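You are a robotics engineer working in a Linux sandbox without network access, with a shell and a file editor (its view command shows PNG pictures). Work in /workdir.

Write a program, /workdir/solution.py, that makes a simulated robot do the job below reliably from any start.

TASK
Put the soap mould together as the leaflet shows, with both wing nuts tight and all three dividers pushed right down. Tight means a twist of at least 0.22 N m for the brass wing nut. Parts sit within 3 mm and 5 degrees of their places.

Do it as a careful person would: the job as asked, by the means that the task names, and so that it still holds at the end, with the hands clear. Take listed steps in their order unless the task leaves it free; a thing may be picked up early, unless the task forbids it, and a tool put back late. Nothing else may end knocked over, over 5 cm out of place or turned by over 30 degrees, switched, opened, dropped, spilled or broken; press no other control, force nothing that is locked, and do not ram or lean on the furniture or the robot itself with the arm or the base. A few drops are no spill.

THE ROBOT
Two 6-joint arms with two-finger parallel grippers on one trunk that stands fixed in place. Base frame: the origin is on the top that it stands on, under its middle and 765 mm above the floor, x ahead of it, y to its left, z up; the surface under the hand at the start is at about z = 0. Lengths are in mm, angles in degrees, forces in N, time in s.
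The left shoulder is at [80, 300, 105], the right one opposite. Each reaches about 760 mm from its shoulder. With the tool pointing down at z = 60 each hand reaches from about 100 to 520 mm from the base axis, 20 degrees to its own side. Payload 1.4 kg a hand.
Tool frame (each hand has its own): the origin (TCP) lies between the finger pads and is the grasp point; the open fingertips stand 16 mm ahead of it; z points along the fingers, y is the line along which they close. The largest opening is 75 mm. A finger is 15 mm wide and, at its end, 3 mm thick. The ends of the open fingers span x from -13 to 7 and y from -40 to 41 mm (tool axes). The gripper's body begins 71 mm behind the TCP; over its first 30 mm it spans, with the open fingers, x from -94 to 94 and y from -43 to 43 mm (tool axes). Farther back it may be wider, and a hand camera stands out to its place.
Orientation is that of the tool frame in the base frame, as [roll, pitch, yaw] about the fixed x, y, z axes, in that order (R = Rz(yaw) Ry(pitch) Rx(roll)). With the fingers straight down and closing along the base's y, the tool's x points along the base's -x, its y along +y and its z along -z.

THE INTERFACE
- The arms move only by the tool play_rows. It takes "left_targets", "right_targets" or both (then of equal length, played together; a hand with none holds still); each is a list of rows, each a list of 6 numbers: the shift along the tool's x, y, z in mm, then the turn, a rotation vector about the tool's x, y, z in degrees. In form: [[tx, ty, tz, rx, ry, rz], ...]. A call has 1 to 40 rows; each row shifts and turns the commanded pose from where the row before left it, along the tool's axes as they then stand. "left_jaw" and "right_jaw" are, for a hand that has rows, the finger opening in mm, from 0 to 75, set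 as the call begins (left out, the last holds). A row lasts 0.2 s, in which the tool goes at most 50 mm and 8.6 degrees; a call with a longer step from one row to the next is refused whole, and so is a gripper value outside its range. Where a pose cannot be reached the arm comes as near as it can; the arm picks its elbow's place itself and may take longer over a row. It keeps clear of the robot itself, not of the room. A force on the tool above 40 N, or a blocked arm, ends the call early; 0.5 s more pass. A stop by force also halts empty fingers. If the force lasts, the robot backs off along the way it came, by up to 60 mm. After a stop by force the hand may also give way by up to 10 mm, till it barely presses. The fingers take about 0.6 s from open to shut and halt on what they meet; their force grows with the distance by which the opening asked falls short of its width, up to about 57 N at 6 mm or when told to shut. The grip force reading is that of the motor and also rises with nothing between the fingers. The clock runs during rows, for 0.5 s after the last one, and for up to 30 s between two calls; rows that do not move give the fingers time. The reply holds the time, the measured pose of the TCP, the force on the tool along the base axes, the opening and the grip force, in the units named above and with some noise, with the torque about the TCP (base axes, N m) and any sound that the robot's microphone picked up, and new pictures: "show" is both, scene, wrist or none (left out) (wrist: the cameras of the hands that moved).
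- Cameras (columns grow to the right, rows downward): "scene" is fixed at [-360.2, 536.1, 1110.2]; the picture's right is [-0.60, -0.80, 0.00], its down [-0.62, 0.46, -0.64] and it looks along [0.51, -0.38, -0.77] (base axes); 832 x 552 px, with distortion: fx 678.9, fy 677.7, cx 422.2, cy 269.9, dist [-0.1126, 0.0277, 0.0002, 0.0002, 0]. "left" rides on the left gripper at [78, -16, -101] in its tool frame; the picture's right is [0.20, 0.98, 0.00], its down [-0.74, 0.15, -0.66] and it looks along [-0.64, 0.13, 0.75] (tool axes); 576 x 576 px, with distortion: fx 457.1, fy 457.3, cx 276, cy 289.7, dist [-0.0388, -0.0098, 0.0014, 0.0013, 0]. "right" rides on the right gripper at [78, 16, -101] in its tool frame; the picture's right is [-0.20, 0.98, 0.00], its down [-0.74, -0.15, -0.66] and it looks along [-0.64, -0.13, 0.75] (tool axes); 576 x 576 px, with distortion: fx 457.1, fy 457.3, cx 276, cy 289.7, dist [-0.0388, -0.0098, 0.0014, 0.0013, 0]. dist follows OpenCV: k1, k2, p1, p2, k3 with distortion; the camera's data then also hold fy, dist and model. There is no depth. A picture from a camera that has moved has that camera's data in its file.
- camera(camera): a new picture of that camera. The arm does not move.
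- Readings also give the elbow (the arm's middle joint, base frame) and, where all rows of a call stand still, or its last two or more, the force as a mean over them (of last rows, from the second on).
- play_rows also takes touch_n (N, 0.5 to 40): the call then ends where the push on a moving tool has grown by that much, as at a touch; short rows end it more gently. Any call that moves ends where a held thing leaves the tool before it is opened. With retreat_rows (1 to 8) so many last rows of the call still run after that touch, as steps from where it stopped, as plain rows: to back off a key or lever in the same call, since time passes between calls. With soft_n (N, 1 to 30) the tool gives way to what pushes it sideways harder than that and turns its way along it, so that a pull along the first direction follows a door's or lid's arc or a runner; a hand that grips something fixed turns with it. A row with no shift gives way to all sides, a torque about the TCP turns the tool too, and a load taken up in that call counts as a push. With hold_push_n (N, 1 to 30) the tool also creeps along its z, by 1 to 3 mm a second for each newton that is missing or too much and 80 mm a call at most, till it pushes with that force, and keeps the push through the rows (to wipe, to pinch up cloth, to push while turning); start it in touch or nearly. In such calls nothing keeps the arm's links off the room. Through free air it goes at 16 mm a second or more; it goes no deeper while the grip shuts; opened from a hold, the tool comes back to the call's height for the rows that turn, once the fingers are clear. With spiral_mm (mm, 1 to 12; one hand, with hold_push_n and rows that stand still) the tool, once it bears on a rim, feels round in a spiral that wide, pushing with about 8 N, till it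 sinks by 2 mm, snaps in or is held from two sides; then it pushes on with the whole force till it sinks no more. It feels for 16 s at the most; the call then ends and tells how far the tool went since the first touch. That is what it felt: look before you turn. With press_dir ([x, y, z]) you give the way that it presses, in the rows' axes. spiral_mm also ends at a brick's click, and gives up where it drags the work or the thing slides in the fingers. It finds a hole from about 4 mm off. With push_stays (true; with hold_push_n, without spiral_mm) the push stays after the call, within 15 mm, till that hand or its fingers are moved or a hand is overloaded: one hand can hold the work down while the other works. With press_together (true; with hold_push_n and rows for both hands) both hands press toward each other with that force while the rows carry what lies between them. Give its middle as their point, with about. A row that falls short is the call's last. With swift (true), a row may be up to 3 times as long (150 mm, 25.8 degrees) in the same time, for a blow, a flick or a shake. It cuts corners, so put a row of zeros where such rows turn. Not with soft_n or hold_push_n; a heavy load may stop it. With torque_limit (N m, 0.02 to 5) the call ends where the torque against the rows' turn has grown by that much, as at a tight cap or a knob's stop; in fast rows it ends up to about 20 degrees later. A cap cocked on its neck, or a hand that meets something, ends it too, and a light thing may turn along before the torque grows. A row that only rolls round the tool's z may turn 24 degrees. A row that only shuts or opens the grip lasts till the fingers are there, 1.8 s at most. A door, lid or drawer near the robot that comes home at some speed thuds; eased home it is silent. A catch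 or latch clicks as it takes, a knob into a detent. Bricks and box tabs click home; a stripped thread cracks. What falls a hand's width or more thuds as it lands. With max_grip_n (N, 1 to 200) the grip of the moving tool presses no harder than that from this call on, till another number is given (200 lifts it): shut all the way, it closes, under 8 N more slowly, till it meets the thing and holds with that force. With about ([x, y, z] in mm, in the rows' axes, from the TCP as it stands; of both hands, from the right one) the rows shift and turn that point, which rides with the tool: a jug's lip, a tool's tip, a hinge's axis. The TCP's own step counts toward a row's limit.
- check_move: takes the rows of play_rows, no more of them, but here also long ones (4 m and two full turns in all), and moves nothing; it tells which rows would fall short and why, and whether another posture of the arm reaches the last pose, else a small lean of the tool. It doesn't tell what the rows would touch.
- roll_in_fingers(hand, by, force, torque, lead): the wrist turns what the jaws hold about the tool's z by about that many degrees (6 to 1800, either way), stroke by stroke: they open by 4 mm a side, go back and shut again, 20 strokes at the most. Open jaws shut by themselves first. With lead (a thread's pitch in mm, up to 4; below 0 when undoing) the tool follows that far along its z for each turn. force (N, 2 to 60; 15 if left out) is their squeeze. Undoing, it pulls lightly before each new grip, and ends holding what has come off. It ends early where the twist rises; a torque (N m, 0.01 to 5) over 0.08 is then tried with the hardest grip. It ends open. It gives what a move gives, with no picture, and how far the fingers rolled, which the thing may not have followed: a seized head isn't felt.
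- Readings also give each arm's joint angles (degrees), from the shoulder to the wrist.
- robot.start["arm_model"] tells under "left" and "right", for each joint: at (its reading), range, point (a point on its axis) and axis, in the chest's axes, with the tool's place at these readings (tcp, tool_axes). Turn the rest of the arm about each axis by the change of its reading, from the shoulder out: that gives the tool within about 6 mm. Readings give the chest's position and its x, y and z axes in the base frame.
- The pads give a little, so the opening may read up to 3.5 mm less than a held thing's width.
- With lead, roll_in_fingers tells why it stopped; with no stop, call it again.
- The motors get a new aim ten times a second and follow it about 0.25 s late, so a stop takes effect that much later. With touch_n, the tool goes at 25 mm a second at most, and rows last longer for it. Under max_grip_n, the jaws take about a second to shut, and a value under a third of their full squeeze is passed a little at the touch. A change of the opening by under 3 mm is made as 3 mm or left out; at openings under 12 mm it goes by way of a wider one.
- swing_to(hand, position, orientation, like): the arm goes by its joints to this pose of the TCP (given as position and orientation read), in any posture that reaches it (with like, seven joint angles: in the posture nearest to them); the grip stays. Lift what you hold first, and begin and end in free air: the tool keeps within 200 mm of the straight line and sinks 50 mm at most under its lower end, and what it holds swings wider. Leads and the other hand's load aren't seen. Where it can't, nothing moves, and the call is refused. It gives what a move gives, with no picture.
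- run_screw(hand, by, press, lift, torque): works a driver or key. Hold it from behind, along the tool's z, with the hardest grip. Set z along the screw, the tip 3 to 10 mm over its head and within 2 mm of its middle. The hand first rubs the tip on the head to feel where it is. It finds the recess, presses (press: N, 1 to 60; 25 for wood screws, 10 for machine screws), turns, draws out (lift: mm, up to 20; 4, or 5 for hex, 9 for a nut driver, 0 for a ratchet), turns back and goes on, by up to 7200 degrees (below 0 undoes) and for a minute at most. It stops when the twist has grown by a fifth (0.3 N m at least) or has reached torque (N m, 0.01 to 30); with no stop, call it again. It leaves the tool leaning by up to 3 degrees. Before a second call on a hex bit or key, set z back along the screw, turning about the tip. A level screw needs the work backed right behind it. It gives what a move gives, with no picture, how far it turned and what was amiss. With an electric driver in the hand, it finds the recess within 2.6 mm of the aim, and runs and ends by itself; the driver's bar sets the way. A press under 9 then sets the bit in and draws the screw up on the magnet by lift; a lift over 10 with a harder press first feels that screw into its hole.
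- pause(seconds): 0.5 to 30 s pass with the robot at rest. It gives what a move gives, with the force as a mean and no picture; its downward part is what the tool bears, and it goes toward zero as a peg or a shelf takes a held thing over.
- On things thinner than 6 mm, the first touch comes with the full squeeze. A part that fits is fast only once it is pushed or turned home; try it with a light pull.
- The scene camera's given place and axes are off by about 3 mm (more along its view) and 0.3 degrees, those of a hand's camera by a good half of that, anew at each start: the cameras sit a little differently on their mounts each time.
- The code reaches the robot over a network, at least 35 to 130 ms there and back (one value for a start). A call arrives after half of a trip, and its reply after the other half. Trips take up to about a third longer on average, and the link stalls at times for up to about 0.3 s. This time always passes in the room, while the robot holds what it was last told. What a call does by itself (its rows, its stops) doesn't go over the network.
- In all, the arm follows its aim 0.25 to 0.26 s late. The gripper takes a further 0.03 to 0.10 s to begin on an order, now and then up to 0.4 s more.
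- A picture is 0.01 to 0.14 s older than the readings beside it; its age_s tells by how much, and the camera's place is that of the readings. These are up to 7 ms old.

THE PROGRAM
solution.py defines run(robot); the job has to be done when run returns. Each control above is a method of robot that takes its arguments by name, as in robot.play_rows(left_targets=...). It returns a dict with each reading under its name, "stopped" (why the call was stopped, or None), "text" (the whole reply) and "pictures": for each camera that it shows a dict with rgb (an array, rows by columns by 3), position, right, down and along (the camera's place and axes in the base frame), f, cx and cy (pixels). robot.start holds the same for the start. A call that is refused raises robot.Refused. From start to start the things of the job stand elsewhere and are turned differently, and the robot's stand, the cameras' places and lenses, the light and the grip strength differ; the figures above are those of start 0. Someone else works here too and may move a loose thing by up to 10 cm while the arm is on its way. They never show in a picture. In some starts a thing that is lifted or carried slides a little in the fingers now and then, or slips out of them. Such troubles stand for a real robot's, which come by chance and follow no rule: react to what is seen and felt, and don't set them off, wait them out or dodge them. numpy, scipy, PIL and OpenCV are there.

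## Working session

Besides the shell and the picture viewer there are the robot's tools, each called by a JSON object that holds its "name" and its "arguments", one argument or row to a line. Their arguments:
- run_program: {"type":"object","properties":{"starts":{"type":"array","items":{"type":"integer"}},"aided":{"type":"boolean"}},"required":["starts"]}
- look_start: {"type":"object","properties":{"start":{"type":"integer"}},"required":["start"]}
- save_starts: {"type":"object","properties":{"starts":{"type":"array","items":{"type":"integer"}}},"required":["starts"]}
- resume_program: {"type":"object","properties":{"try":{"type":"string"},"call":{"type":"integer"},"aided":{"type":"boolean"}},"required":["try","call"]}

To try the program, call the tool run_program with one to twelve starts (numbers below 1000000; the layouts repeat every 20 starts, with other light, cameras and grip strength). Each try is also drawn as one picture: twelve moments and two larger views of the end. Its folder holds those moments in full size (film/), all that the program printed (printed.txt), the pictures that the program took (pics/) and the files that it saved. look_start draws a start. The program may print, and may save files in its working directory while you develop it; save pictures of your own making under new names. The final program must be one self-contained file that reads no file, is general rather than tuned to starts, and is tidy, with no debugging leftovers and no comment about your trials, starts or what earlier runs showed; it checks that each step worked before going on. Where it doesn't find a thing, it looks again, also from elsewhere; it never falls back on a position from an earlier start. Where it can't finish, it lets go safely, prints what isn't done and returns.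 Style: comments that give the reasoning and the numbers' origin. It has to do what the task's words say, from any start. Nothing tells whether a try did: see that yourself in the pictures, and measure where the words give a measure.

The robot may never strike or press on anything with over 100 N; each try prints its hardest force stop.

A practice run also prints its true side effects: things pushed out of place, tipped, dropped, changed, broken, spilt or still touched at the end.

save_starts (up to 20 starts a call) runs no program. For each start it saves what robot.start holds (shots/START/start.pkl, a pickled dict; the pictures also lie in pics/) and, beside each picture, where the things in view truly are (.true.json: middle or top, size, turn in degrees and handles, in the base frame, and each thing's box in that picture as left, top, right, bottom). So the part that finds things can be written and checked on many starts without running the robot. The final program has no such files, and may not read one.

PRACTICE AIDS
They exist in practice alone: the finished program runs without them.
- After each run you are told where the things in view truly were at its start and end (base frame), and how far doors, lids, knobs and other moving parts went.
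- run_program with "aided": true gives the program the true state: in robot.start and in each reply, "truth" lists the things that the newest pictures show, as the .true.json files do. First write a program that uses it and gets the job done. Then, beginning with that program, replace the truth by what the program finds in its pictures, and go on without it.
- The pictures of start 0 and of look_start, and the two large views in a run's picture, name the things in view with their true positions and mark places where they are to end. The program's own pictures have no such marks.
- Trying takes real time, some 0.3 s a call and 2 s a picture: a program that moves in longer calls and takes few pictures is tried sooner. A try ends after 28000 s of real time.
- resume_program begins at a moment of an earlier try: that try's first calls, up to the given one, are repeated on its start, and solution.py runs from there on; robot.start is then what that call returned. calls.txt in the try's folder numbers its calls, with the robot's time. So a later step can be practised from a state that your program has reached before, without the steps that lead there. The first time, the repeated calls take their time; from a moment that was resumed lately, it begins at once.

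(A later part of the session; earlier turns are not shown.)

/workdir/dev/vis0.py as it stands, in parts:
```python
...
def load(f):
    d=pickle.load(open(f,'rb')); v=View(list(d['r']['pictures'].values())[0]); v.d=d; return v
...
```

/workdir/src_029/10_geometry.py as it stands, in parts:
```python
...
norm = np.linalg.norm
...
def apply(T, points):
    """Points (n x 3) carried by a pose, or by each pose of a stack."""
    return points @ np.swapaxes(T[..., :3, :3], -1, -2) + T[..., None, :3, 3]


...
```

{"name": "run_program", "arguments": {
  "starts": [23,27,29,30,31,32,33,34,35,36],
  "aided": true
}}

```text
start 23: the program ran to its end; ended at 341 s after 219 calls; force stops 0; side effects: none; picture: runs/036_start23/film.png
truly, at the start (base frame, mm): soap mould base middle [266.0, 25.0, 46.0], turned -90.0 degrees; soap mould side middle [302.0, 372.0, 38.0], turned 1.0 degrees; soap mould end middle [335.0, -170.0, 36.0], turned -85.0 degrees; short soap divider middle [224.0, -333.0, 42.0], turned 0.0 degrees; soap mould side middle [304.0, 302.0, 38.0], turned 1.0 degrees; soap mould end middle [324.0, -264.0, 36.0], turned -90.0 degrees; short soap divider middle [349.0, -334.0, 42.0], turned 0.0 degrees; long soap divider middle [305.0, 232.0, 42.0], turned 1.0 degrees; brass wing nut middle [178.0, -157.0, 17.0], turned 118.0 degrees; brass wing nut middle [209.0, -283.0, 17.0], turned -95.0 degrees; left soap mould parts board middle [303.0, 302.0, 12.0], turned -89.0 degrees; right soap mould parts board middle [285.0, -255.0, 12.0], turned -90.0 degrees; soap mould leaflet middle [549.0, 27.0, 133.0], turned -88.0 degrees; nativity scene ground middle [285.0, 350.0, -209.0], turned 0.0 degrees
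truly, at the end (base frame, mm): soap mould base middle [266.0, 25.0, 46.0], turned -90.0 degrees; soap mould side middle [323.0, 326.0, 38.0], turned -2.0 degrees; soap mould end middle [335.0, -170.0, 36.0], turned -85.0 degrees; short soap divider middle [224.0, -333.0, 42.0], turned 0.0 degrees; soap mould side middle [304.0, 301.0, 38.0], turned 1.0 degrees; soap mould end middle [324.0, -264.0, 36.0], turned -90.0 degrees; short soap divider middle [349.0, -334.0, 42.0], turned 0.0 degrees; long soap divider middle [305.0, 232.0, 42.0], turned 1.0 degrees; brass wing nut middle [178.0, -157.0, 17.0], turned 118.0 degrees; brass wing nut middle [209.0, -283.0, 17.0], turned -95.0 degrees; left soap mould parts board middle [303.0, 302.0, 12.0], turned -89.0 degrees; right soap mould parts board middle [285.0, -255.0, 12.0], turned -90.0 degrees; soap mould leaflet middle [549.0, 27.0, 133.0], turned -88.0 degrees
Giving up: the side can't be fitted.
Not done: side 1, side 2, end 1, end 2, nut 1, nut 2, long 1, short 2, short 1.

start 27: the program ran to its end; ended at 1215 s after 808 calls; force stops 0; side effects: none; picture: runs/036_start27/film.png
truly, at the start (base frame, mm): soap mould base middle [306.0, 66.0, 46.0], turned -93.0 degrees; soap mould side middle [384.0, 412.0, 38.0], turned -5.0 degrees; soap mould end middle [364.0, -157.0, 36.0], turned -93.0 degrees; short soap divider middle [257.0, -290.0, 42.0], turned -3.0 degrees; soap mould side middle [378.0, 342.0, 38.0], turned -5.0 degrees; soap mould end middle [360.0, -226.0, 36.0], turned -93.0 degrees; short soap divider middle [382.0, -297.0, 42.0], turned -3.0 degrees; long soap divider middle [372.0, 272.0, 42.0], turned -5.0 degrees; brass wing nut middle [195.0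, -134.0, 16.0], turned 44.0 degrees; left soap mould parts board middle [378.0, 342.0, 12.0], turned -95.0 degrees; right soap mould parts board middle [321.0, -216.0, 12.0], turned -93.0 degrees; soap mould leaflet middle [594.0, 43.0, 133.0], turned -94.0 degrees
truly, at the end (base frame, mm): soap mould base middle [307.0, 64.0, 46.0], turned -93.0 degrees; soap mould side middle [358.0, 60.0, 46.0], turned -93.0 degrees; soap mould end middle [301.0, -49.0, 48.0], turned -93.0 degrees; short soap divider middle [309.0, 94.0, 54.0], turned 177.0 degrees; soap mould side middle [257.0, 66.0, 46.0], turned -93.0 degrees; soap mould end middle [314.0, 175.0, 48.0], turned 87.0 degrees; short soap divider middle [306.0, 32.0, 54.0], turned -3.0 degrees; long soap divider middle [308.0, 63.0, 54.0], turned 87.0 degrees; brass wing nut middle [300.0, -58.0, 87.0], turned -33.0 degrees; brass wing nut middle [315.0, 185.0, 87.0], turned -95.0 degrees; left soap mould parts board middle [378.0, 342.0, 12.0], turned -95.0 degrees; right soap mould parts board middle [321.0, -216.0, 12.0], turned -93.0 degrees; soap mould leaflet middle [594.0, 43.0, 133.0], turned -94.0 degrees
The mould is together.

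start 29: the program ran to its end; ended at 231 s after 193 calls; force stops 0; side effects: none; picture: runs/036_start29/film.png
truly, at the start (base frame, mm): soap mould base middle [252.0, 104.0, 46.0], turned -93.0 degrees; soap mould side middle [298.0, 452.0, 38.0], turned -3.0 degrees; soap mould end middle [312.0, -118.0, 36.0], turned -93.0 degrees; short soap divider middle [205.0, -253.0, 42.0], turned -3.0 degrees; soap mould side middle [295.0, 382.0, 38.0], turned -3.0 degrees; soap mould end middle [309.0, -188.0, 36.0], turned -93.0 degrees; short soap divider middle [330.0, -258.0, 42.0], turned -3.0 degrees; long soap divider middle [292.0, 312.0, 42.0], turned -3.0 degrees; brass wing nut middle [145.0, -70.0, 17.0], turned 160.0 degrees; brass wing nut middle [164.0, -201.0, 17.0], turned -179.0 degrees; left soap mould parts board middle [295.0, 382.0, 12.0], turned -93.0 degrees; right soap mould parts board middle [269.0, -177.0, 12.0], turned -93.0 degrees; soap mould leaflet middle [522.0, 91.0, 133.0], turned -92.0 degrees
truly, at the end (base frame, mm): soap mould base middle [252.0, 104.0, 46.0], turned -93.0 degrees; soap mould side middle [298.0, 452.0, 38.0], turned -3.0 degrees; soap mould end middle [312.0, -118.0, 36.0], turned -93.0 degrees; short soap divider middle [205.0, -253.0, 42.0], turned -3.0 degrees; soap mould side middle [305.0, 270.0, 20.0], turned -4.0 degrees; soap mould end middle [309.0, -188.0, 36.0], turned -93.0 degrees; short soap divider middle [330.0, -258.0, 42.0], turned -3.0 degrees; long soap divider middle [292.0, 312.0, 42.0], turned -3.0 degrees; brass wing nut middle [197.0, -142.0, 16.0], turned 148.0 degrees; brass wing nut middle [165.0, -201.0, 17.0], turned -179.0 degrees; left soap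 mould parts board middle [295.0, 382.0, 12.0], turned -93.0 degrees; right soap mould parts board middle [269.0, -177.0, 12.0], turned -93.0 degrees; soap mould leaflet middle [522.0, 91.0, 133.0], turned -92.0 degrees
Giving up: the side can't be fitted.
Not done: side 1, side 2, end 1, end 2, nut 1, nut 2, long 1, short 2, short 1.

start 30: the program ran to its end; ended at 2129 s after 916 calls; force stops 0; side effects: none; picture: runs/036_start30/film.png
truly, at the start (base frame, mm): soap mould base middle [310.0, 70.0, 46.0], turned -85.0 degrees; soap mould side middle [357.0, 430.0, 38.0], turned 2.0 degrees; soap mould end middle [395.0, -136.0, 36.0], turned -85.0 degrees; short soap divider middle [308.0, -284.0, 42.0], turned 5.0 degrees; soap mould side middle [360.0, 360.0, 38.0], turned 2.0 degrees; soap mould end middle [401.0, -206.0, 36.0], turned -85.0 degrees; short soap divider middle [432.0, -273.0, 42.0], turned 5.0 degrees; long soap divider middle [362.0, 290.0, 42.0], turned 2.0 degrees; brass wing nut middle [206.0, -144.0, 9.0], turned 34.0 degrees; brass wing nut middle [275.0, -175.0, 17.0], turned -51.0 degrees; left soap mould parts board middle [360.0, 360.0, 12.0], turned -88.0 degrees; right soap mould parts board middle [361.0, -201.0, 12.0], turned -85.0 degrees; soap mould leaflet middle [610.0, 89.0, 133.0], turned -87.0 degrees
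truly, at the end (base frame, mm): soap mould base middle [317.0, 71.0, 46.0], turned -87.0 degrees; soap mould side middle [368.0, 73.0, 46.0], turned -87.0 degrees; soap mould end middle [311.0, 182.0, 48.0], turned 93.0 degrees; short soap divider middle [308.0, -284.0, 42.0], turned 5.0 degrees; soap mould side middle [266.0, 68.0, 46.0], turned -87.0 degrees; soap mould end middle [323.0, -42.0, 48.0], turned -87.0 degrees; short soap divider middle [432.0, -273.0, 42.0], turned 5.0 degrees; long soap divider middle [431.0, 100.0, 47.0], turned -5.0 degrees; brass wing nut middle [311.0, 193.0, 87.0], turned -150.0 degrees; brass wing nut middle [323.0, -51.0, 87.0], turned -10.0 degrees; left soap mould parts board middle [360.0, 360.0, 12.0], turned -88.0 degrees; right soap mould parts board middle [361.0, -201.0, 12.0], turned -85.0 degrees; soap mould leaflet middle [611.0, 89.0, 133.0], turned -87.0 degrees
Giving up: the long can't be fitted.
Not done: long 1, short 2, short 1.

start 31: the program ran to its end; ended at 255 s after 210 calls; force stops 0; side effects: none; picture: runs/036_start31/film.png
truly, at the start (base frame, mm): soap mould base middle [312.0, 69.0, 46.0], turned -98.0 degrees; soap mould side middle [392.0, 411.0, 38.0], turned -8.0 degrees; soap mould end middle [351.0, -158.0, 36.0], turned -98.0 degrees; short soap divider middle [232.0, -282.0, 42.0], turned -8.0 degrees; soap mould side middle [382.0, 342.0, 38.0], turned -8.0 degrees; soap mould end middle [341.0, -227.0, 36.0], turned -98.0 degrees; short soap divider middle [356.0, -299.0, 42.0], turned -8.0 degrees; long soap divider middle [372.0, 272.0, 42.0], turned -8.0 degrees; brass wing nut middle [240.0, -138.0, 17.0], turned 62.0 degrees; brass wing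 nut middle [207.0, -209.0, 20.0], turned -98.0 degrees; left soap mould parts board middle [381.0, 342.0, 12.0], turned -98.0 degrees; right soap mould parts board middle [302.0, -213.0, 12.0], turned -98.0 degrees; soap mould leaflet middle [580.0, 30.0, 133.0], turned -97.0 degrees
truly, at the end (base frame, mm): soap mould base middle [312.0, 69.0, 46.0], turned -98.0 degrees; soap mould side middle [443.0, 119.0, 10.0], turned -96.0 degrees; soap mould end middle [351.0, -158.0, 36.0], turned -98.0 degrees; short soap divider middle [232.0, -282.0, 42.0], turned -8.0 degrees; soap mould side middle [363.0, 62.0, 46.0], turned -98.0 degrees; soap mould end middle [341.0, -227.0, 36.0], turned -98.0 degrees; short soap divider middle [356.0, -299.0, 42.0], turned -8.0 degrees; long soap divider middle [372.0, 272.0, 42.0], turned -8.0 degrees; brass wing nut middle [240.0, -138.0, 17.0], turned 62.0 degrees; brass wing nut middle [207.0, -209.0, 20.0], turned -98.0 degrees; left soap mould parts board middle [381.0, 342.0, 12.0], turned -98.0 degrees; right soap mould parts board middle [302.0, -213.0, 12.0], turned -98.0 degrees; soap mould leaflet middle [580.0, 30.0, 133.0], turned -97.0 degrees
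Giving up: the side can't be fitted.
Not done: side 2, end 1, end 2, nut 1, nut 2, long 1, short 2, short 1.

start 32: the program ran to its end; ended at 1310 s after 769 calls; force stops 0; side effects: none; picture: runs/036_start32/film.png
truly, at the start (base frame, mm): soap mould base middle [315.0, 62.0, 46.0], turned -89.0 degrees; soap mould side middle [377.0, 412.0, 38.0], turned -4.0 degrees; short soap divider middle [269.0, -291.0, 42.0], turned -2.0 degrees; soap mould side middle [372.0, 342.0, 38.0], turned -4.0 degrees; soap mould end middle [372.0, -225.0, 36.0], turned -92.0 degrees; short soap divider middle [394.0, -295.0, 42.0], turned -2.0 degrees; long soap divider middle [367.0, 272.0, 42.0], turned -4.0 degrees; brass wing nut middle [186.0, -137.0, 9.0], turned 164.0 degrees; left soap mould parts board middle [372.0, 342.0, 12.0], turned -94.0 degrees; right soap mould parts board middle [332.0, -215.0, 12.0], turned -92.0 degrees; soap mould leaflet middle [592.0, 46.0, 133.0], turned -93.0 degrees
truly, at the end (base frame, mm): soap mould base middle [317.0, 60.0, 46.0], turned -89.0 degrees; soap mould side middle [368.0, 60.0, 46.0], turned -89.0 degrees; soap mould end middle [316.0, 172.0, 48.0], turned 91.0 degrees; short soap divider middle [269.0, -291.0, 42.0], turned -2.0 degrees; soap mould side middle [266.0, 59.0, 46.0], turned 91.0 degrees; soap mould end middle [319.0, -53.0, 48.0], turned -89.0 degrees; short soap divider middle [394.0, -295.0, 42.0], turned -2.0 degrees; long soap divider middle [319.0, 65.0, 50.0], turned -84.0 degrees; brass wing nut middle [318.0, -62.0, 87.0], turned -16.0 degrees; brass wing nut middle [316.0, 182.0, 87.0], turned -103.0 degrees; left soap mould parts board middle [374.0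, 345.0, 12.0], turned -94.0 degrees; right soap mould parts board middle [332.0, -215.0, 12.0], turned -92.0 degrees; soap mould leaflet middle [593.0, 46.0, 133.0], turned -93.0 degrees
Giving up: the long can't be fitted.
Not done: long 1, short 2, short 1.

start 33: the program ran to its end; ended at 439 s after 290 calls; force stops 0; side effects: none; picture: runs/036_start33/film.png
truly, at the start (base frame, mm): soap mould base middle [256.0, 128.0, 46.0], turned -89.0 degrees; soap mould side middle [288.0, 486.0, 38.0], turned 3.0 degrees; soap mould end middle [319.0, -78.0, 36.0], turned -88.0 degrees; short soap divider middle [223.0, -220.0, 42.0], turned 2.0 degrees; soap mould side middle [292.0, 416.0, 38.0], turned 3.0 degrees; soap mould end middle [321.0, -148.0, 36.0], turned -88.0 degrees; short soap divider middle [348.0, -217.0, 42.0], turned 2.0 degrees; long soap divider middle [295.0, 346.0, 42.0], turned 3.0 degrees; brass wing nut middle [171.0, -77.0, 17.0], turned -142.0 degrees; left soap mould parts board middle [291.0, 416.0, 12.0], turned -87.0 degrees; soap mould leaflet middle [546.0, 148.0, 133.0], turned -86.0 degrees; right soap mould parts board middle [280.0, -141.0, 12.0], turned -88.0 degrees
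truly, at the end (base frame, mm): soap mould base middle [255.0, 128.0, 46.0], turned -89.0 degrees; soap mould side middle [307.0, 130.0, 46.0], turned -89.0 degrees; soap mould end middle [319.0, -78.0, 36.0], turned -88.0 degrees; short soap divider middle [223.0, -220.0, 42.0], turned 2.0 degrees; soap mould side middle [371.0, 167.0, 6.0], turned -89.0 degrees; soap mould end middle [321.0, -148.0, 36.0], turned -88.0 degrees; short soap divider middle [348.0, -217.0, 42.0], turned 2.0 degrees; long soap divider middle [295.0, 346.0, 42.0], turned 3.0 degrees; left soap mould parts board middle [291.0, 416.0, 12.0], turned -87.0 degrees; soap mould leaflet middle [546.0, 148.0, 133.0], turned -86.0 degrees; right soap mould parts board middle [280.0, -140.0, 12.0], turned -88.0 degrees
Giving up: the side can't be fitted.
Not done: side 2, end 1, end 2, nut 1, nut 2, long 1, short 2, short 1.

start 34: the program ran to its end; ended at 1146 s after 738 calls; force stops 0; side effects: none; picture: runs/036_start34/film.png
truly, at the start (base frame, mm): soap mould base middle [289.0, 106.0, 46.0], turned -94.0 degrees; soap mould side middle [384.0, 443.0, 38.0], turned -4.0 degrees; soap mould end middle [349.0, -118.0, 36.0], turned -93.0 degrees; short soap divider middle [241.0, -251.0, 42.0], turned -3.0 degrees; soap mould side middle [379.0, 373.0, 38.0], turned -4.0 degrees; soap mould end middle [345.0, -187.0, 36.0], turned -93.0 degrees; short soap divider middle [366.0, -258.0, 42.0], turned -3.0 degrees; long soap divider middle [374.0, 303.0, 42.0], turned -4.0 degrees; brass wing nut middle [214.0, -107.0, 20.0], turned -93.0 degrees; left soap mould parts board middle [379.0, 373.0, 12.0], turned -94.0 degrees; right soap mould parts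 board middle [305.0, -177.0, 12.0], turned -93.0 degrees; soap mould leaflet middle [599.0, 77.0, 133.0], turned -93.0 degrees
truly, at the end (base frame, mm): soap mould base middle [291.0, 104.0, 46.0], turned -94.0 degrees; soap mould side middle [240.0, 108.0, 46.0], turned -94.0 degrees; soap mould end middle [283.0, -8.0, 48.0], turned -94.0 degrees; short soap divider middle [289.0, 74.0, 54.0], turned -4.0 degrees; soap mould side middle [342.0, 100.0, 46.0], turned -94.0 degrees; soap mould end middle [300.0, 216.0, 48.0], turned 86.0 degrees; short soap divider middle [293.0, 135.0, 54.0], turned 176.0 degrees; long soap divider middle [291.0, 104.0, 54.0], turned -94.0 degrees; brass wing nut middle [281.0, -17.0, 87.0], turned -153.0 degrees; brass wing nut middle [300.0, 226.0, 87.0], turned -24.0 degrees; left soap mould parts board middle [382.0, 397.0, 12.0], turned -101.0 degrees; right soap mould parts board middle [305.0, -177.0, 12.0], turned -93.0 degrees; soap mould leaflet middle [599.0, 77.0, 133.0], turned -93.0 degrees
The mould is together.

start 35: the program ran to its end; ended at 1227 s after 851 calls; force stops 0; side effects: none; picture: runs/036_start35/film.png
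truly, at the start (base frame, mm): soap mould base middle [295.0, 93.0, 46.0], turned -95.0 degrees; soap mould side middle [386.0, 433.0, 38.0], turned -7.0 degrees; soap mould end middle [345.0, -132.0, 36.0], turned -95.0 degrees; short soap divider middle [233.0, -262.0, 42.0], turned -5.0 degrees; soap mould side middle [378.0, 363.0, 38.0], turned -7.0 degrees; soap mould end middle [338.0, -201.0, 36.0], turned -95.0 degrees; short soap divider middle [357.0, -273.0, 42.0], turned -5.0 degrees; long soap divider middle [370.0, 294.0, 42.0], turned -7.0 degrees; brass wing nut middle [201.0, -92.0, 17.0], turned -153.0 degrees; left soap mould parts board middle [378.0, 363.0, 12.0], turned -97.0 degrees; right soap mould parts board middle [299.0, -189.0, 12.0], turned -95.0 degrees; soap mould leaflet middle [584.0, 57.0, 133.0], turned -96.0 degrees
truly, at the end (base frame, mm): soap mould base middle [295.0, 93.0, 46.0], turned -96.0 degrees; soap mould side middle [245.0, 98.0, 46.0], turned -96.0 degrees; soap mould end middle [307.0, 204.0, 48.0], turned 84.0 degrees; short soap divider middle [292.0, 62.0, 54.0], turned 174.0 degrees; soap mould side middle [346.0, 87.0, 46.0], turned -96.0 degrees; soap mould end middle [284.0, -19.0, 48.0], turned -96.0 degrees; short soap divider middle [299.0, 123.0, 54.0], turned -6.0 degrees; long soap divider middle [296.0, 93.0, 54.0], turned -96.0 degrees; brass wing nut middle [283.0, -29.0, 87.0], turned 33.0 degrees; brass wing nut middle [307.0, 214.0, 87.0], turned -123.0 degrees; left soap mould parts board middle [378.0, 363.0, 12.0], turned -97.0 degrees; right soap mould parts board middle [299.0, -189.0, 12.0], turned -95.0 degrees; soap mould leaflet middle [584.0, 57.0, 133.0], turned -96.0 degrees
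The mould is together.

start 36: the program ran to its end; ended at 1051 s after 736 calls; force stops 0; side effects: none; picture: runs/036_start36/film.png
truly, at the start (base frame, mm): soap mould base middle [267.0, 91.0, 46.0], turned -90.0 degrees; soap mould side middle [319.0, 433.0, 38.0], turned 0.0 degrees; soap mould end middle [337.0, -126.0, 36.0], turned -90.0 degrees; short soap divider middle [237.0, -266.0, 42.0], turned 0.0 degrees; soap mould side middle [318.0, 363.0, 38.0], turned 0.0 degrees; soap mould end middle [337.0, -196.0, 36.0], turned -90.0 degrees; short soap divider middle [362.0, -266.0, 42.0], turned 0.0 degrees; long soap divider middle [318.0, 293.0, 42.0], turned 0.0 degrees; brass wing nut middle [191.0, -98.0, 17.0], turned -100.0 degrees; brass wing nut middle [224.0, -175.0, 17.0], turned -99.0 degrees; left soap mould parts board middle [318.0, 363.0, 12.0], turned -90.0 degrees; right soap mould parts board middle [297.0, -188.0, 12.0], turned -90.0 degrees; soap mould leaflet middle [556.0, 81.0, 133.0], turned -89.0 degrees
truly, at the end (base frame, mm): soap mould base middle [268.0, 88.0, 46.0], turned -92.0 degrees; soap mould side middle [217.0, 89.0, 46.0], turned -92.0 degrees; soap mould end middle [265.0, -25.0, 48.0], turned -92.0 degrees; short soap divider middle [237.0, -266.0, 42.0], turned 0.0 degrees; soap mould side middle [319.0, 86.0, 46.0], turned -92.0 degrees; soap mould end middle [272.0, 200.0, 48.0], turned 88.0 degrees; short soap divider middle [362.0, -266.0, 42.0], turned 0.0 degrees; long soap divider middle [351.0, 227.0, 30.0], turned -20.0 degrees; brass wing nut middle [264.0, -34.0, 87.0], turned 28.0 degrees; brass wing nut middle [272.0, 210.0, 87.0], turned -71.0 degrees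; left soap mould parts board middle [318.0, 363.0, 12.0], turned -90.0 degrees; right soap mould parts board middle [297.0, -188.0, 12.0], turned -90.0 degrees; soap mould leaflet middle [556.0, 81.0, 133.0], turned -89.0 degrees
Giving up: the long can't be fitted.
Not done: long 1, short 2, short 1.
```

```bash
cd /workdir; bash dev/sm.sh 036 | sed -E 's/( \([0-9]+ moved [a-z]+\))+/ (m)/g; s/( \[[0-9]+ way to bring[a-z ]*\])+/ [NOWAY*]/g' | cut -c1-560; for s in 23 29 30 31 32 33 34 36; do ls runs/036_start$s/film/* | tail -1; done | head -3; ls runs/036_start23/film
```

```text
23:  Lsi0 (m) [81 DROP side 6 24] [82 side slipped from the fingers] Lsi2 [102 side isn't where it was] [NOWAY*] 341s 764s
27:  Lsi0. Lsi0. Ren2. Ren14_ Len1. Rnu13 [214 nut has shifted] Rnu23w44/13>w17/67.T02 Rnu24w10/5>w44/51.T02 Llo1 (m) [514 DROP long 12 19] [515 long slipped from the fingers] Llo21>.P Rsh7 (m) [625 DROP short 10 20] [626 short slipped from the fingers] Rsh5. Lsh3. PUSH@711 Lsh27>.PP 1214s 2145s
29:  (m) Lsi0w12/0 (m) [84 DROP side 11 21] [85 side slipped from the fingers] [NOWAY*] 231s 555s
30:  Lsi0. Lsi0.1 Ren2. Ren14_ Len1. Rnu22w44/11>w17/81.T02 Rnu26w10/19>w44/59.T02 Llo0 (m) [508 DROP long 12 19] [509 long slipped from the fingers] [687 long is lost] Llo2 [717 long holds the fingers 0.0 mm] [898 long is lost] Llo2 [913 left arm finds no free way] Llo2 [913 left arm finds no free way] Llo2 [913 left arm finds no free way] Llo2 [913 left arm finds no free way] Llo2 [913 left arm finds no free way] Llo2 [913 left arm finds no free way] Llo2 [913 left arm finds no free way] Llo2 [913 left arm finds no free way] Llo2 [913 left arm finds no
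31:  Lsi0 (m) [64 DROP side 17 25] [65 side slipped from the fingers] Lsi0. [NOWAY*] 255s 620s
32:  (m) Lsi0w12/0 (m) [64 DROP side 8 23] [65 side slipped from the fingers] Lsi0.1 PUSH@107 PUSH@124 PUSH@142 (m) PUSH@173 (m) PUSH@193 [198 left arm finds no free way] PUSH@198 [200 left arm finds no free way] PUSH@200 [202 left arm finds no free way] PUSH@202 [204 left arm finds no free way] [NOWAY*] PUSH@208 (m) Lsi26>. Ren2. Ren14_ Len1. Lnu10w44/40.3T02 Rnu24w10/20>w44/67.T02 Llo0 (m) [656 DROP long 15 18] [657 long slipped from the fingers] [NOWAY*] [7
33:  Lsi0 (m) [61 DROP side 18 21] [62 side slipped from the fingers] Lsi26 [75 side isn't where it was] Lsi34 [82 side isn't where it was] Lsi25 [92 side isn't where it was] Lsi28 [101 side isn't where it was] PUSH@106 (m) PUSH@121 (m) Lsi0. PUSH@170 (m) [NOWAY*] [264 way to bring the 
34:  Lsi0 (m) [63 DROP side 3 23] [64 side slipped from the fingers] (m) Lsi0 (m). Lsi0. Ren2. Ren14_ Len1. Rnu0w44/11.T02 Rnu25w10/20>w44/44.T02 Llo0.P Rsh7 (m) [565 DROP short 2 17] [566 short slipped from the fingers] Rsh29>.2 Rsh18>>.PPP 1146s 2142s
35:  Lsi0 (m) [67 DROP side 1 23] [68 side slipped from the fingers] Lsi0. Lsi0. Ren2 {156 the held thing left the tool; the commanded pose i} [156 end slipped from the fingers] Ren2. Ren15 [210 end twisted in the fingers] {213 the held thing left the tool; the commanded pose i} [213 end slipped from the fingers] Len23_ [240 left arm fell short]>>.1 Lnu24w10/1>w44/56.T02 Rnu24w10/1>w44/59.T02 Llo0.P Rsh5 (m) [683 DROP short 1 30] [684 short slipped from the fingers] Rsh5. Lsh2. Rsh21>.1PP 1227s 2289s
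36:  (m) Lsi0w12/0. Lsi0 [145 side doesn't go in].5 Ren2. Ren14_ Len1. Rnu25w10/17>w44/63_ Rnu0w44/11.T02 Rnu28w10/1 [473 nut has slid in the fingers] Rnu25w10/18>w44/62.T02 Llo0 (m) [631 DROP long 6 21] [632 long slipped from the fingers] [NOWAY*] [721 way to bring
runs/036_start23/film/11_341s.png
runs/036_start29/film/11_231s.png
runs/036_start30/film/11_2129s.png
00_0s.png
01_13s.png
02_27s.png
03_62s.png
04_73s.png
05_93s.png
06_105s.png
07_167s.png
08_204s.png
09_265s.png
10_298s.png
11_341s.png
```

```bash
cd /workdir; cat > dev/ends.py <<'E'
import sys,glob,cv2,numpy as np
ims=[]
for s in sys.argv[2:]:
    im=cv2.imread(sorted(glob.glob(f'runs/{sys.argv[1]}_start{s}/film/*'))[-1]); h,w=im.shape[:2]
    im=cv2.resize(im[int(h*.08):int(h*.68),int(w*.15):int(w*.7)],(600,436),interpolation=cv2.INTER_CUBIC); cv2.putText(im,s,(5,25),0,1,(255,255,255),2); ims.append(im)
while len(ims)%3: ims.append(ims[0]*0)
cv2.imwrite('v/a.png',np.vstack([np.hstack(ims[i:i+3]) for i in range(0,len(ims),3)]))
E
python3 dev/ends.py 036 23 29 30 31 32 33 36; sed -n 1,112p src/70_grasps.py
```

```text
# ----------------------------------------------------------------------------
# Choosing how to take a part and where to put it
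# ----------------------------------------------------------------------------

class Grasps:
    """Ways to hold one kind of part across one width: tool poses in the part's frame, with their costs.

    slack widens the check on the width, and press is how much farther the hand is aimed before it shuts.
    With `spare`, they leave the part's upper edge free for the other hand.
    """

    def __init__(self, width, poses, costs, kind=None, slack=0, press=0, spare=False):
        self.width, self.poses, self.costs = width, poses, costs
        self.slack, self.press, self.spare = slack, press, spare
        if kind:
            # Only the pads may touch the part.
            points = np.vstack([hand_points(1, width + 6), CAMERA_POINTS[-1]])
            room = np.where(points[:, 2] > -40, 1.5, 8.0)
            fits = np.array([(SHAPES[kind].depth(apply(T, points)) < -room).all() for T in poses])
            self.poses, self.costs = poses[fits], costs[fits]


def pinch(x, z):
    """From a point between the pads (tool axes) to the tool, when it points down."""
    return DOWN @ shift(-x, 0, -z)


def face_grasps(kind, thickness, height, offsets, depths):
    """By a plate's two faces, from its upper edge; the hand may lean in the plate's plane to gain reach."""
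    x, depth, flip, lean = grid(offsets, depths, (0, 180), np.arange(-40, 41, 5.0))
    poses = shift(x, 0, height - depth) @ turn(Z, flip) @ turn(Y, lean) @ pinch(-2, 9)
    return Grasps(thickness, poses, (lean / 20) ** 2 + np.abs(x) / 15 + (max(depths) - depth) / 4, kind)


def spare_grasps(kind, thickness, height, offsets):
    """By a plate's two faces, from its lower edge or from an end."""
    reach = SHAPES[kind].corners[:, 0].max() - 14
    spots = np.array([(x, 14, 180) for x in offsets] + [(s * reach, 0.4 * height, 90 * s) for s in (-1, 1)])
    i, flip, lean = grid(range(len(spots)), (0, 180), np.arange(-40, 41, 20.0))
    x, z, way = spots[i].T
    poses = shift(x, 0, z) @ turn(Y, way) @ turn(Z, flip) @ turn(Y, lean) @ pinch(-2, 9)
    return Grasps(thickness, poses, 1 + (lean / 30) ** 2 + np.abs(x) / 15, kind, spare=True)


def edge_grasps(kind, thickness, height, offsets, depths):
    """A plate that has fallen flat, by its upper and lower edge; depths are those of the fingertips."""
    x, depth, face, flip, lean = grid(offsets, depths, (-90, 90), (0, 180), np.arange(-30, 31, 15.0))
    hands = turn(Z, flip) @ turn(Y, lean) @ pinch(0, FINGER_TIP)
    tips = apply(hands, FINGER_POINTS)[..., 2].min(1)
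    poses = shift(x, 0, height / 2) @ turn(X, face) @ shift(z=thickness / 2 - depth - tips) @ hands
    costs = 2 + (lean / 20) ** 2 + np.abs(x) / 25 + (max(depths) - depth) / 2
    # A divider is so thin that the fingertips have to rest on what it lies on; 3 mm give about 6 N.
    return Grasps(height, poses, costs, kind, press=3 * (thickness < 6))


def lug_grasps():
    """An end by the sides of its lug: then the hand can lean across the plate."""
    y, flip, lean = grid((-20, -28), (90, 270), np.r_[-120:-59:15, -45:46:5, 60:121:15])
    poses = shift(0, y, 49) @ turn(Z, flip) @ turn(Y, lean) @ pinch(-2, 9)
    return Grasps(29.5, poses, 1 + np.minimum((lean / 20) ** 2, 5) + (y < -25) * 0.5, "end")


def wing_grasps():
    """A nut by its wing tips, from any side. Lying, they are only 5 mm up, so the pads' very ends must do."""
    pads = np.array([(-1, 7, 0), (-1, 12.4, 1), (3, 13.6, 3), (-4.5, 13.3, 3)])
    leans = np.r_[10:31:10, 40:77:4, 80:180:10]
    i, flip, lean = grid(range(len(pads)), (90, 270), np.r_[0, 180, leans, -leans])
    poses = shift(z=WING_TIP[1]) @ turn(X, lean) @ turn(Z, flip) @ pinch(pads[i, 0], pads[i, 1])
    return Grasps(2 * WING_TIP[0], poses, pads[i, 2] + np.minimum(np.abs(lean) / 40, 1), "nut")


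def boss_grasps(from_below):
    """A nut by the round of its boss, with the fingers on either side of the wings' plane."""
    depth, flip, lean = grid((5.5, 3.5), (0, 180), np.arange(-36, 37, 12.0))
    middle = shift(z=5.5) @ turn(Y, 180 * from_below)
    poses = middle @ shift(z=5.5 - depth) @ turn(Z, flip) @ turn(Y, lean) @ pinch(-1, 12)
    return Grasps(17.6, poses, 0.5 + (lean / 30) ** 2 + (depth < 5) * 0.5, "nut", spare=from_below)


def bore_grasps():
    """A lying nut by the rim of its bore, if a wing tip can't be got at. Any deeper, a finger would jam between the wings."""
    tilt, flip, lean = grid((-NUT_LYING, -103, -90, 90, 103, NUT_LYING), (0, 180), np.arange(-30, 31, 10.0))
    rim = shift(0, -6.5 * np.sign(tilt), 5.5) @ turn(X, tilt)
    return Grasps(12.0, rim @ turn(Z, flip) @ turn(Y, lean) @ pinch(-1, 14),
                  9 + (lean / 15) ** 2 + (np.abs(tilt) - 90) / 10, slack=2)


def pushing_hands():
    """The nearly shut hand as a pusher, in all turns, with its lowest point at height 0."""
    yaw, lean, roll = grid(np.arange(0, 360, 45.0), (10, 28, 42), np.arange(0, 360, 45.0))
    hands = turn(Z, yaw) @ turn(Y, lean) @ turn(Z, roll) @ pinch(0, FINGER_TIP)
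    return Grasps(10.0, shift(z=-apply(hands, hand_points(1, 10))[..., 2].min(1)) @ hands, 0 * yaw)


def pressing_hands():
    """The shut fingertips across a plate's upper edge, so that they can't slide off it."""
    yaw, lean, sway = grid((50, 90, 130, 230, 270, 310), np.arange(-30, 31, 10.0), np.arange(-30, 31, 10.0))
    return Grasps(0.0, turn(Y, sway) @ turn(X, lean / 2) @ turn(Z, yaw) @ pinch(0, FINGER_TIP), 0 * yaw)


PUSHERS, PRESSERS = pushing_hands(), pressing_hands()
GRASPS = {
    "side": [face_grasps("side", 12, 60, (0, -20, 20), [14]), spare_grasps("side", 12, 60, (0, -40, 40)),
             edge_grasps("side", 12, 60, np.arange(-75, 76, 25), (9.5, 6))],
    "end": [face_grasps("end", 12, 56, (-28, 28, -36, 36), [12]), lug_grasps(), spare_grasps("end", 12, 56, (-28, 28)),
            edge_grasps("end", 12, 56, (-28, 28, -35, 35), (12, 9, 6, 4))],
    "long": [face_grasps("long", 4, 68, (0, -12, 12), [12]), spare_grasps("long", 4, 68, (0, -40, 40)),
             edge_grasps("long", 4, 68, (0, -16, 16, -48, 48), [3.2])],
    "short": [face_grasps("short", 4, 68, (-17, 17, -23, 23), (2, 6, 10)), spare_grasps("short", 4, 68, (-20, 20)),
              edge_grasps("short", 4, 68, (0, -14, 14, -26, 26), [3.2])],
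    "nut": [wing_grasps(), boss_grasps(False), boss_grasps(True), bore_grasps()],
```

View /workdir/v/a.png

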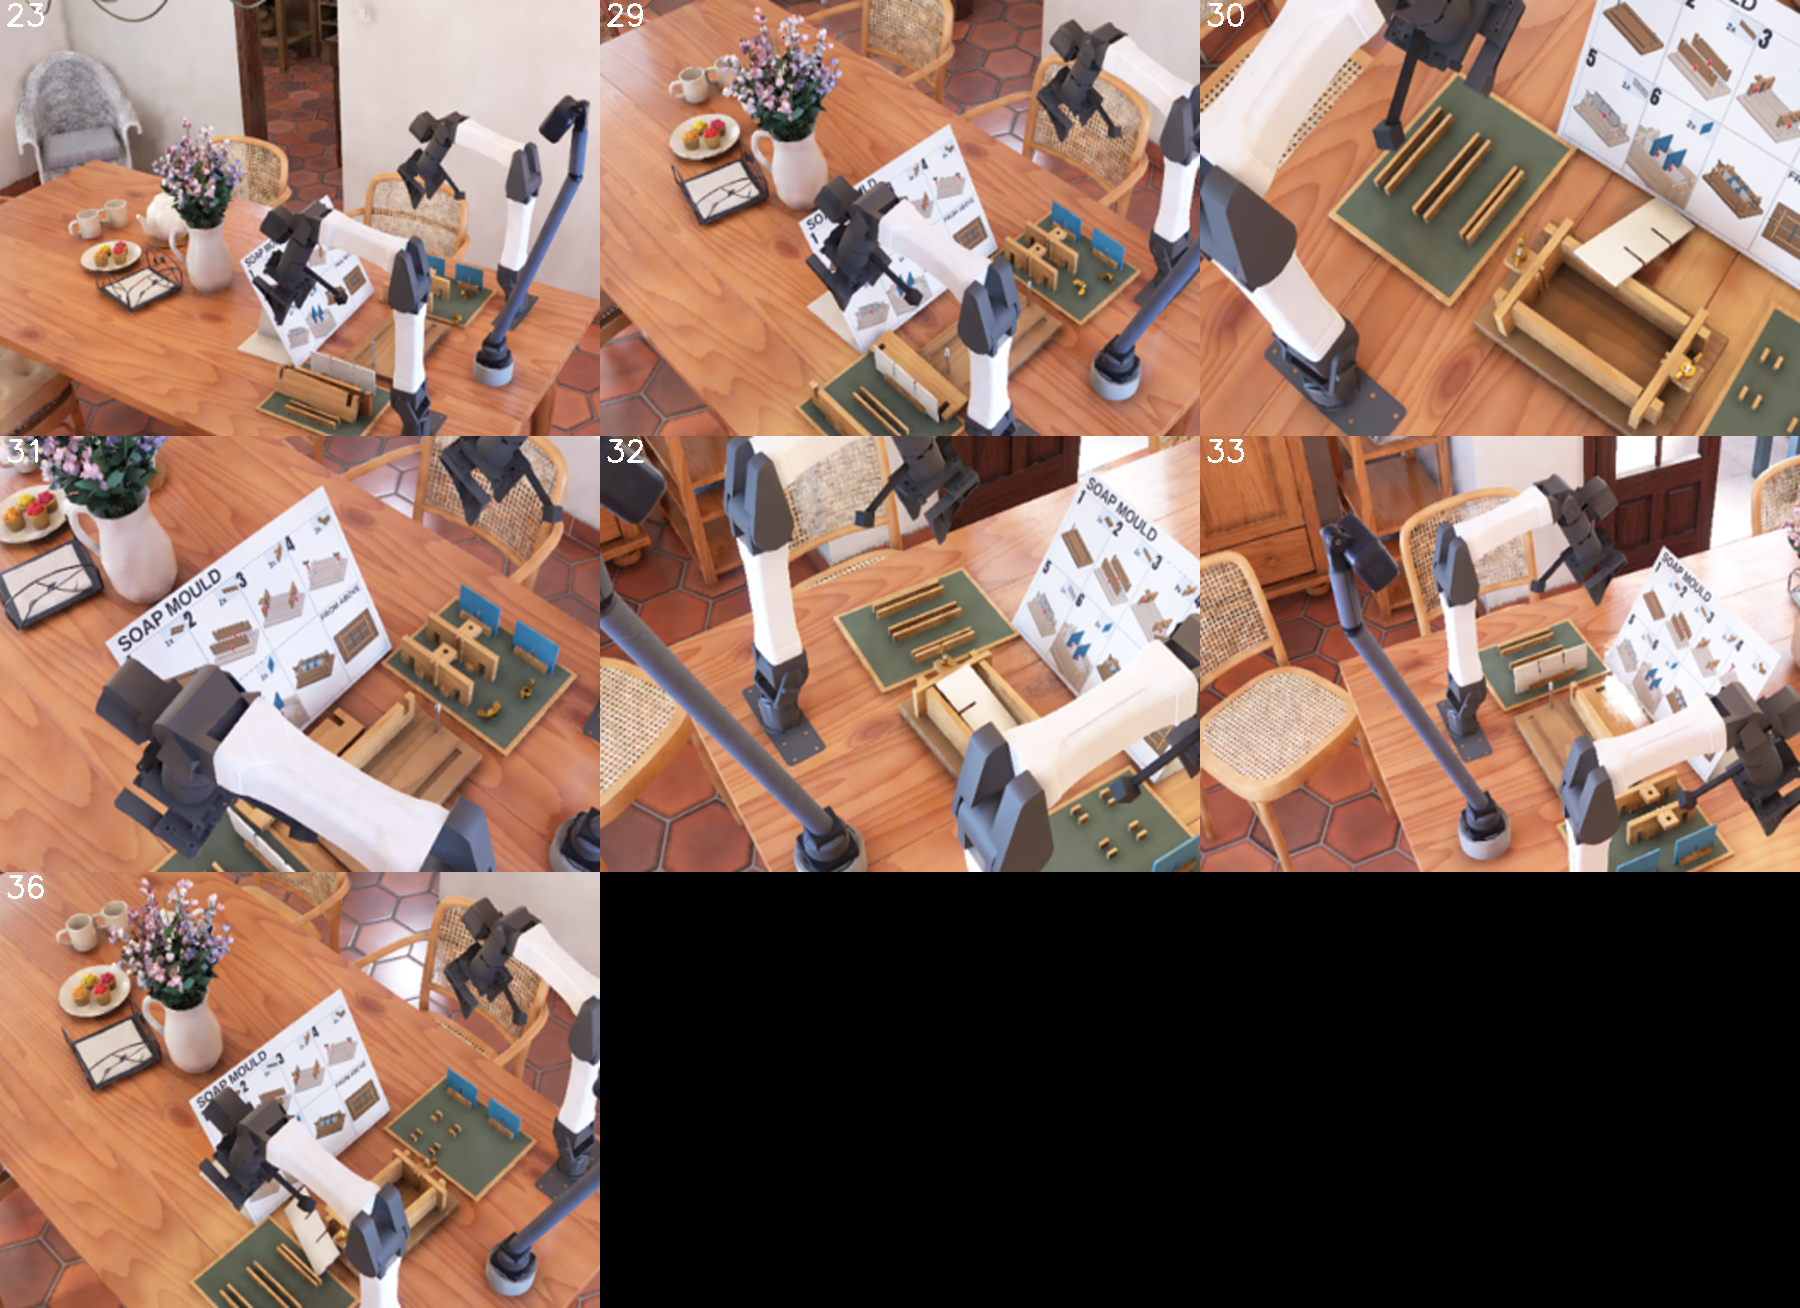

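```bash
cd /workdir; cat > dev/t41.py <<'E'
import pickle,glob,sys,re,numpy as np,collections
from scipy.spatial.transform import Rotation as Ro
N=collections.Counter()
for d in sorted(sum([glob.glob('runs/%s_start*'%k) for k in sys.argv[1:]],[])):
    try: R=pickle.load(open(d+'/replies.pkl','rb'))
    except Exception: continue
    ins=set(); drops=set()
    for l in open(d+'/log.txt'):
        w=l.split()
        if len(w)>2 and w[2] in('move','lower','stroke','twist','press','pressed'): ins|={int(w[0]),int(w[0])+1}
        if 'DROP' in l: ins|={int(w[0])+k for k in(-1,0,1)}
    held={}; out=[]
    for c,n,k,s in R:
        if n!='play_rows': continue
        for h in('left','right'):
            if h+'_targets' not in k: continue
            p=np.array(s[h+'_position']); Q=Ro.from_euler('xyz',s[h+'_orientation'],degrees=True)
            T=[x for x in s.get('truth') or [] if not any(w in x['name'] for w in('board','base','leaflet','ground'))]
            if h+'_jaw' in k:
                held.pop(h,None)
                if k[h+'_jaw']==0 and s[h+'_opening']>1.5 and T:
                    x=min(T,key=lambda x:np.linalg.norm(x['centre']-p-Q.apply([0,0,20]))); held[h]=[x['name'],Q.inv().apply(x['centre']-p),c,s['time_s'],Q,p]
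                continue
            if h in held and c not in ins:
                H=held[h]; S=[x for x in T if x['name']==H[0]]
                if c==H[2]+1: N[H[0]]+=1
                if not S: continue
                x=min(S,key=lambda x:np.linalg.norm(Q.inv().apply(x['centre']-p)-H[1])); r=Q.inv().apply(x['centre']-p)
                dd=Q.apply(r-H[1]); far=np.linalg.norm(p-H[5])+2*np.degrees((Q*H[4].inv()).magnitude())
                if np.linalg.norm(dd)>2.5+far*0.035 or s[h+'_opening']<1.5: out.append('%d:%s(+%.0fs) %s%s'%(c,H[0].replace('soap ','').replace('mould ','')[:5],s['time_s']-H[3],dd.round().astype(int),' OUT'*(s[h+'_opening']<1.5)))
                H[1],H[4],H[5]=r,Q,p
                if s[h+'_opening']<1.5: held.pop(h)
            elif h in held: held.pop(h)
    if out: print(d[5:],*out[:7])
print(N)
E
python3 dev/t41.py 022 026 029 034 036 | cut -c1-300
```

```text
022_start1 371:brass(+7s) [ -1 -16  -4] 405:brass(+7s) [ 11 -11  -1] 621:brass(+7s) [  4 -16  -1] 652:brass(+4s) [-1 -5  1]
022_start3 128:end(+6s) [-10  14   0] 161:end(+12s) [-9 20 -7] 189:end(+4s) [  -4   -6 -102] OUT 210:end(+9s) [-20  -7   3] 229:end(+13s) [-1 23 15] 231:end(+15s) [ 3 -2 12] 294:end(+7s) [-34  -9  -1]
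022_start4 73:side(+8s) [ 9 19 -1] 105:side(+11s) [23 23  0] 558:long (+7s) [ 4 21 -2]
022_start5 119:end(+5s) [-3  7  1] 221:brass(+7s) [-8 22  6] 226:brass(+32s) [-4 36 -6] 228:brass(+34s) [1 1 4] 351:brass(+4s) [5 5 1] 391:brass(+3s) [-6 -3  0]
022_start6 54:side(+2s) [  1   0 -18] 265:brass(+7s) [-8 10 -9] 328:brass(+4s) [   9   -6 -135] OUT 500:brass(+2s) [-27  -9 -43] OUT
022_start8 479:brass(+5s) [-14 -20 -39] OUT
022_start9 209:brass(+8s) [-15 -11   1] 306:brass(+6s) [  4 -13   0]
026_start10 448:brass(+9s) [ 10  -9 -13]
026_start12 237:brass(+8s) [ -5  21 -14] 744:long (+15s) [15 -6 -1]
026_start13 267:brass(+12s) [-11   0  -4]
026_start14 98:side(+12s) [15 19 -3] 201:end(+8s) [24  6 -2] 237:brass(+5s) [-15   2   2] 364:brass(+13s) [13 30  3]
026_start15 380:brass(+9s) [  6  -6 -20] 1410:long (+11s) [ -8  -3 -10] 1427:long (+13s) [ 1 16 -7]
026_start17 350:brass(+10s) [-8 12 -2] 785:long (+17s) [-5 25 -7]
026_start18 199:end(+7s) [19  5  2] 242:brass(+8s) [27 14 -8] 375:brass(+11s) [-3 22 -3] 927:long (+14s) [ 17 -10  -2]
026_start19 100:side(+11s) [ -6  -5 -19]
029_start10 414:brass(+2s) [ -1 -10 -39] OUT
029_start13 270:brass(+15s) [ -8 -16  -8]
029_start14 98:side(+12s) [14 19 -3] 201:end(+8s) [23  7 -1] 239:brass(+6s) [-21  20   0] 415:brass(+10s) [-14  24   1] 696:short(+10s) [27 15  5] 701:short(+19s) [  8  10 -21]
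029_start18 220:end(+8s) [18 10  2] 278:brass(+13s) [-15  21 -13] 438:brass(+10s) [-11  18  -1]
029_start19 133:end(+4s) [ 23 -15 -91] OUT 151:end(+3s) [ 5  1 -1] 288:brass(+1s) [ -1   8 -34] OUT 320:brass(+7s) [ -33    7 -113] OUT 754:short(+2s) [ 4 -1 -9]
029_start7 269:brass(+14s) [  3  -9 -10]
029_start9 236:brass(+9s) [-15 -13   1]
034_start20 136:end(+4s) [  7  17 -90] OUT 311:brass(+12s) [-17  11   1]
034_start22 103:side(+12s) [  4  14 -13] 128:end(+2s) [ -1   0 -35] OUT 378:brass(+10s) [-12  15  12] 500:long (+7s) [  0   8 -15] 562:short(+12s) [-7 14 -4]
034_start23 149:end(+5s) [-9  7  1] 193:end(+10s) [-8 28  0] 254:brass(+10s) [12 -5 15] 256:brass(+14s) [-16  12  17] 278:brass(+17s) [-15  -9  -4]
034_start24 69:side(+9s) [16 18 -1] 110:side(+11s) [15 23 -1] 216:end(+7s) [29 -2 -3] 278:brass(+13s) [40 18 10] 459:brass(+11s) [-3 44  1] 568:long (+7s) [ 3 22 -2]
034_start25 125:end(+5s) [-3 11  2] 223:brass(+9s) [-16  16 -12] 509:short(+7s) [-5 19 -2]
034_start26 307:brass(+15s) [ 2 26 -2] 425:brass(+10s) [-14   7  -6]
034_start28 88:side(+2s) [  1   0 -15]
036_start27 273:brass(+14s) [  3  -9 -10] 542:side(+2s) [ -2   1 -39] 547:side(+7s) [   5  122 -128]
036_start32 410:brass(+8s) [ -9   6 -26]
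036_start34 88:side(+8s) [11 16 -2] 140:side(+14s) [19 23 -2] 252:end(+8s) [ 19 -13   4] 409:brass(+9s) [-19  -5   4] 613:short(+16s) [21 39  6] 677:short(+10s) [18 24  4] 682:short(+19s) [ 12  10 -28]
036_start35 156:end(+2s) [ -1  -5 -34] OUT 210:end(+2s) [ -1  -4 -31] 382:brass(+15s) [-6 -8 -4]
Counter({'brass wing nut': 153, 'soap mould end': 125, 'soap mould side': 94, 'short soap divider': 61, 'long soap divider': 35})
```

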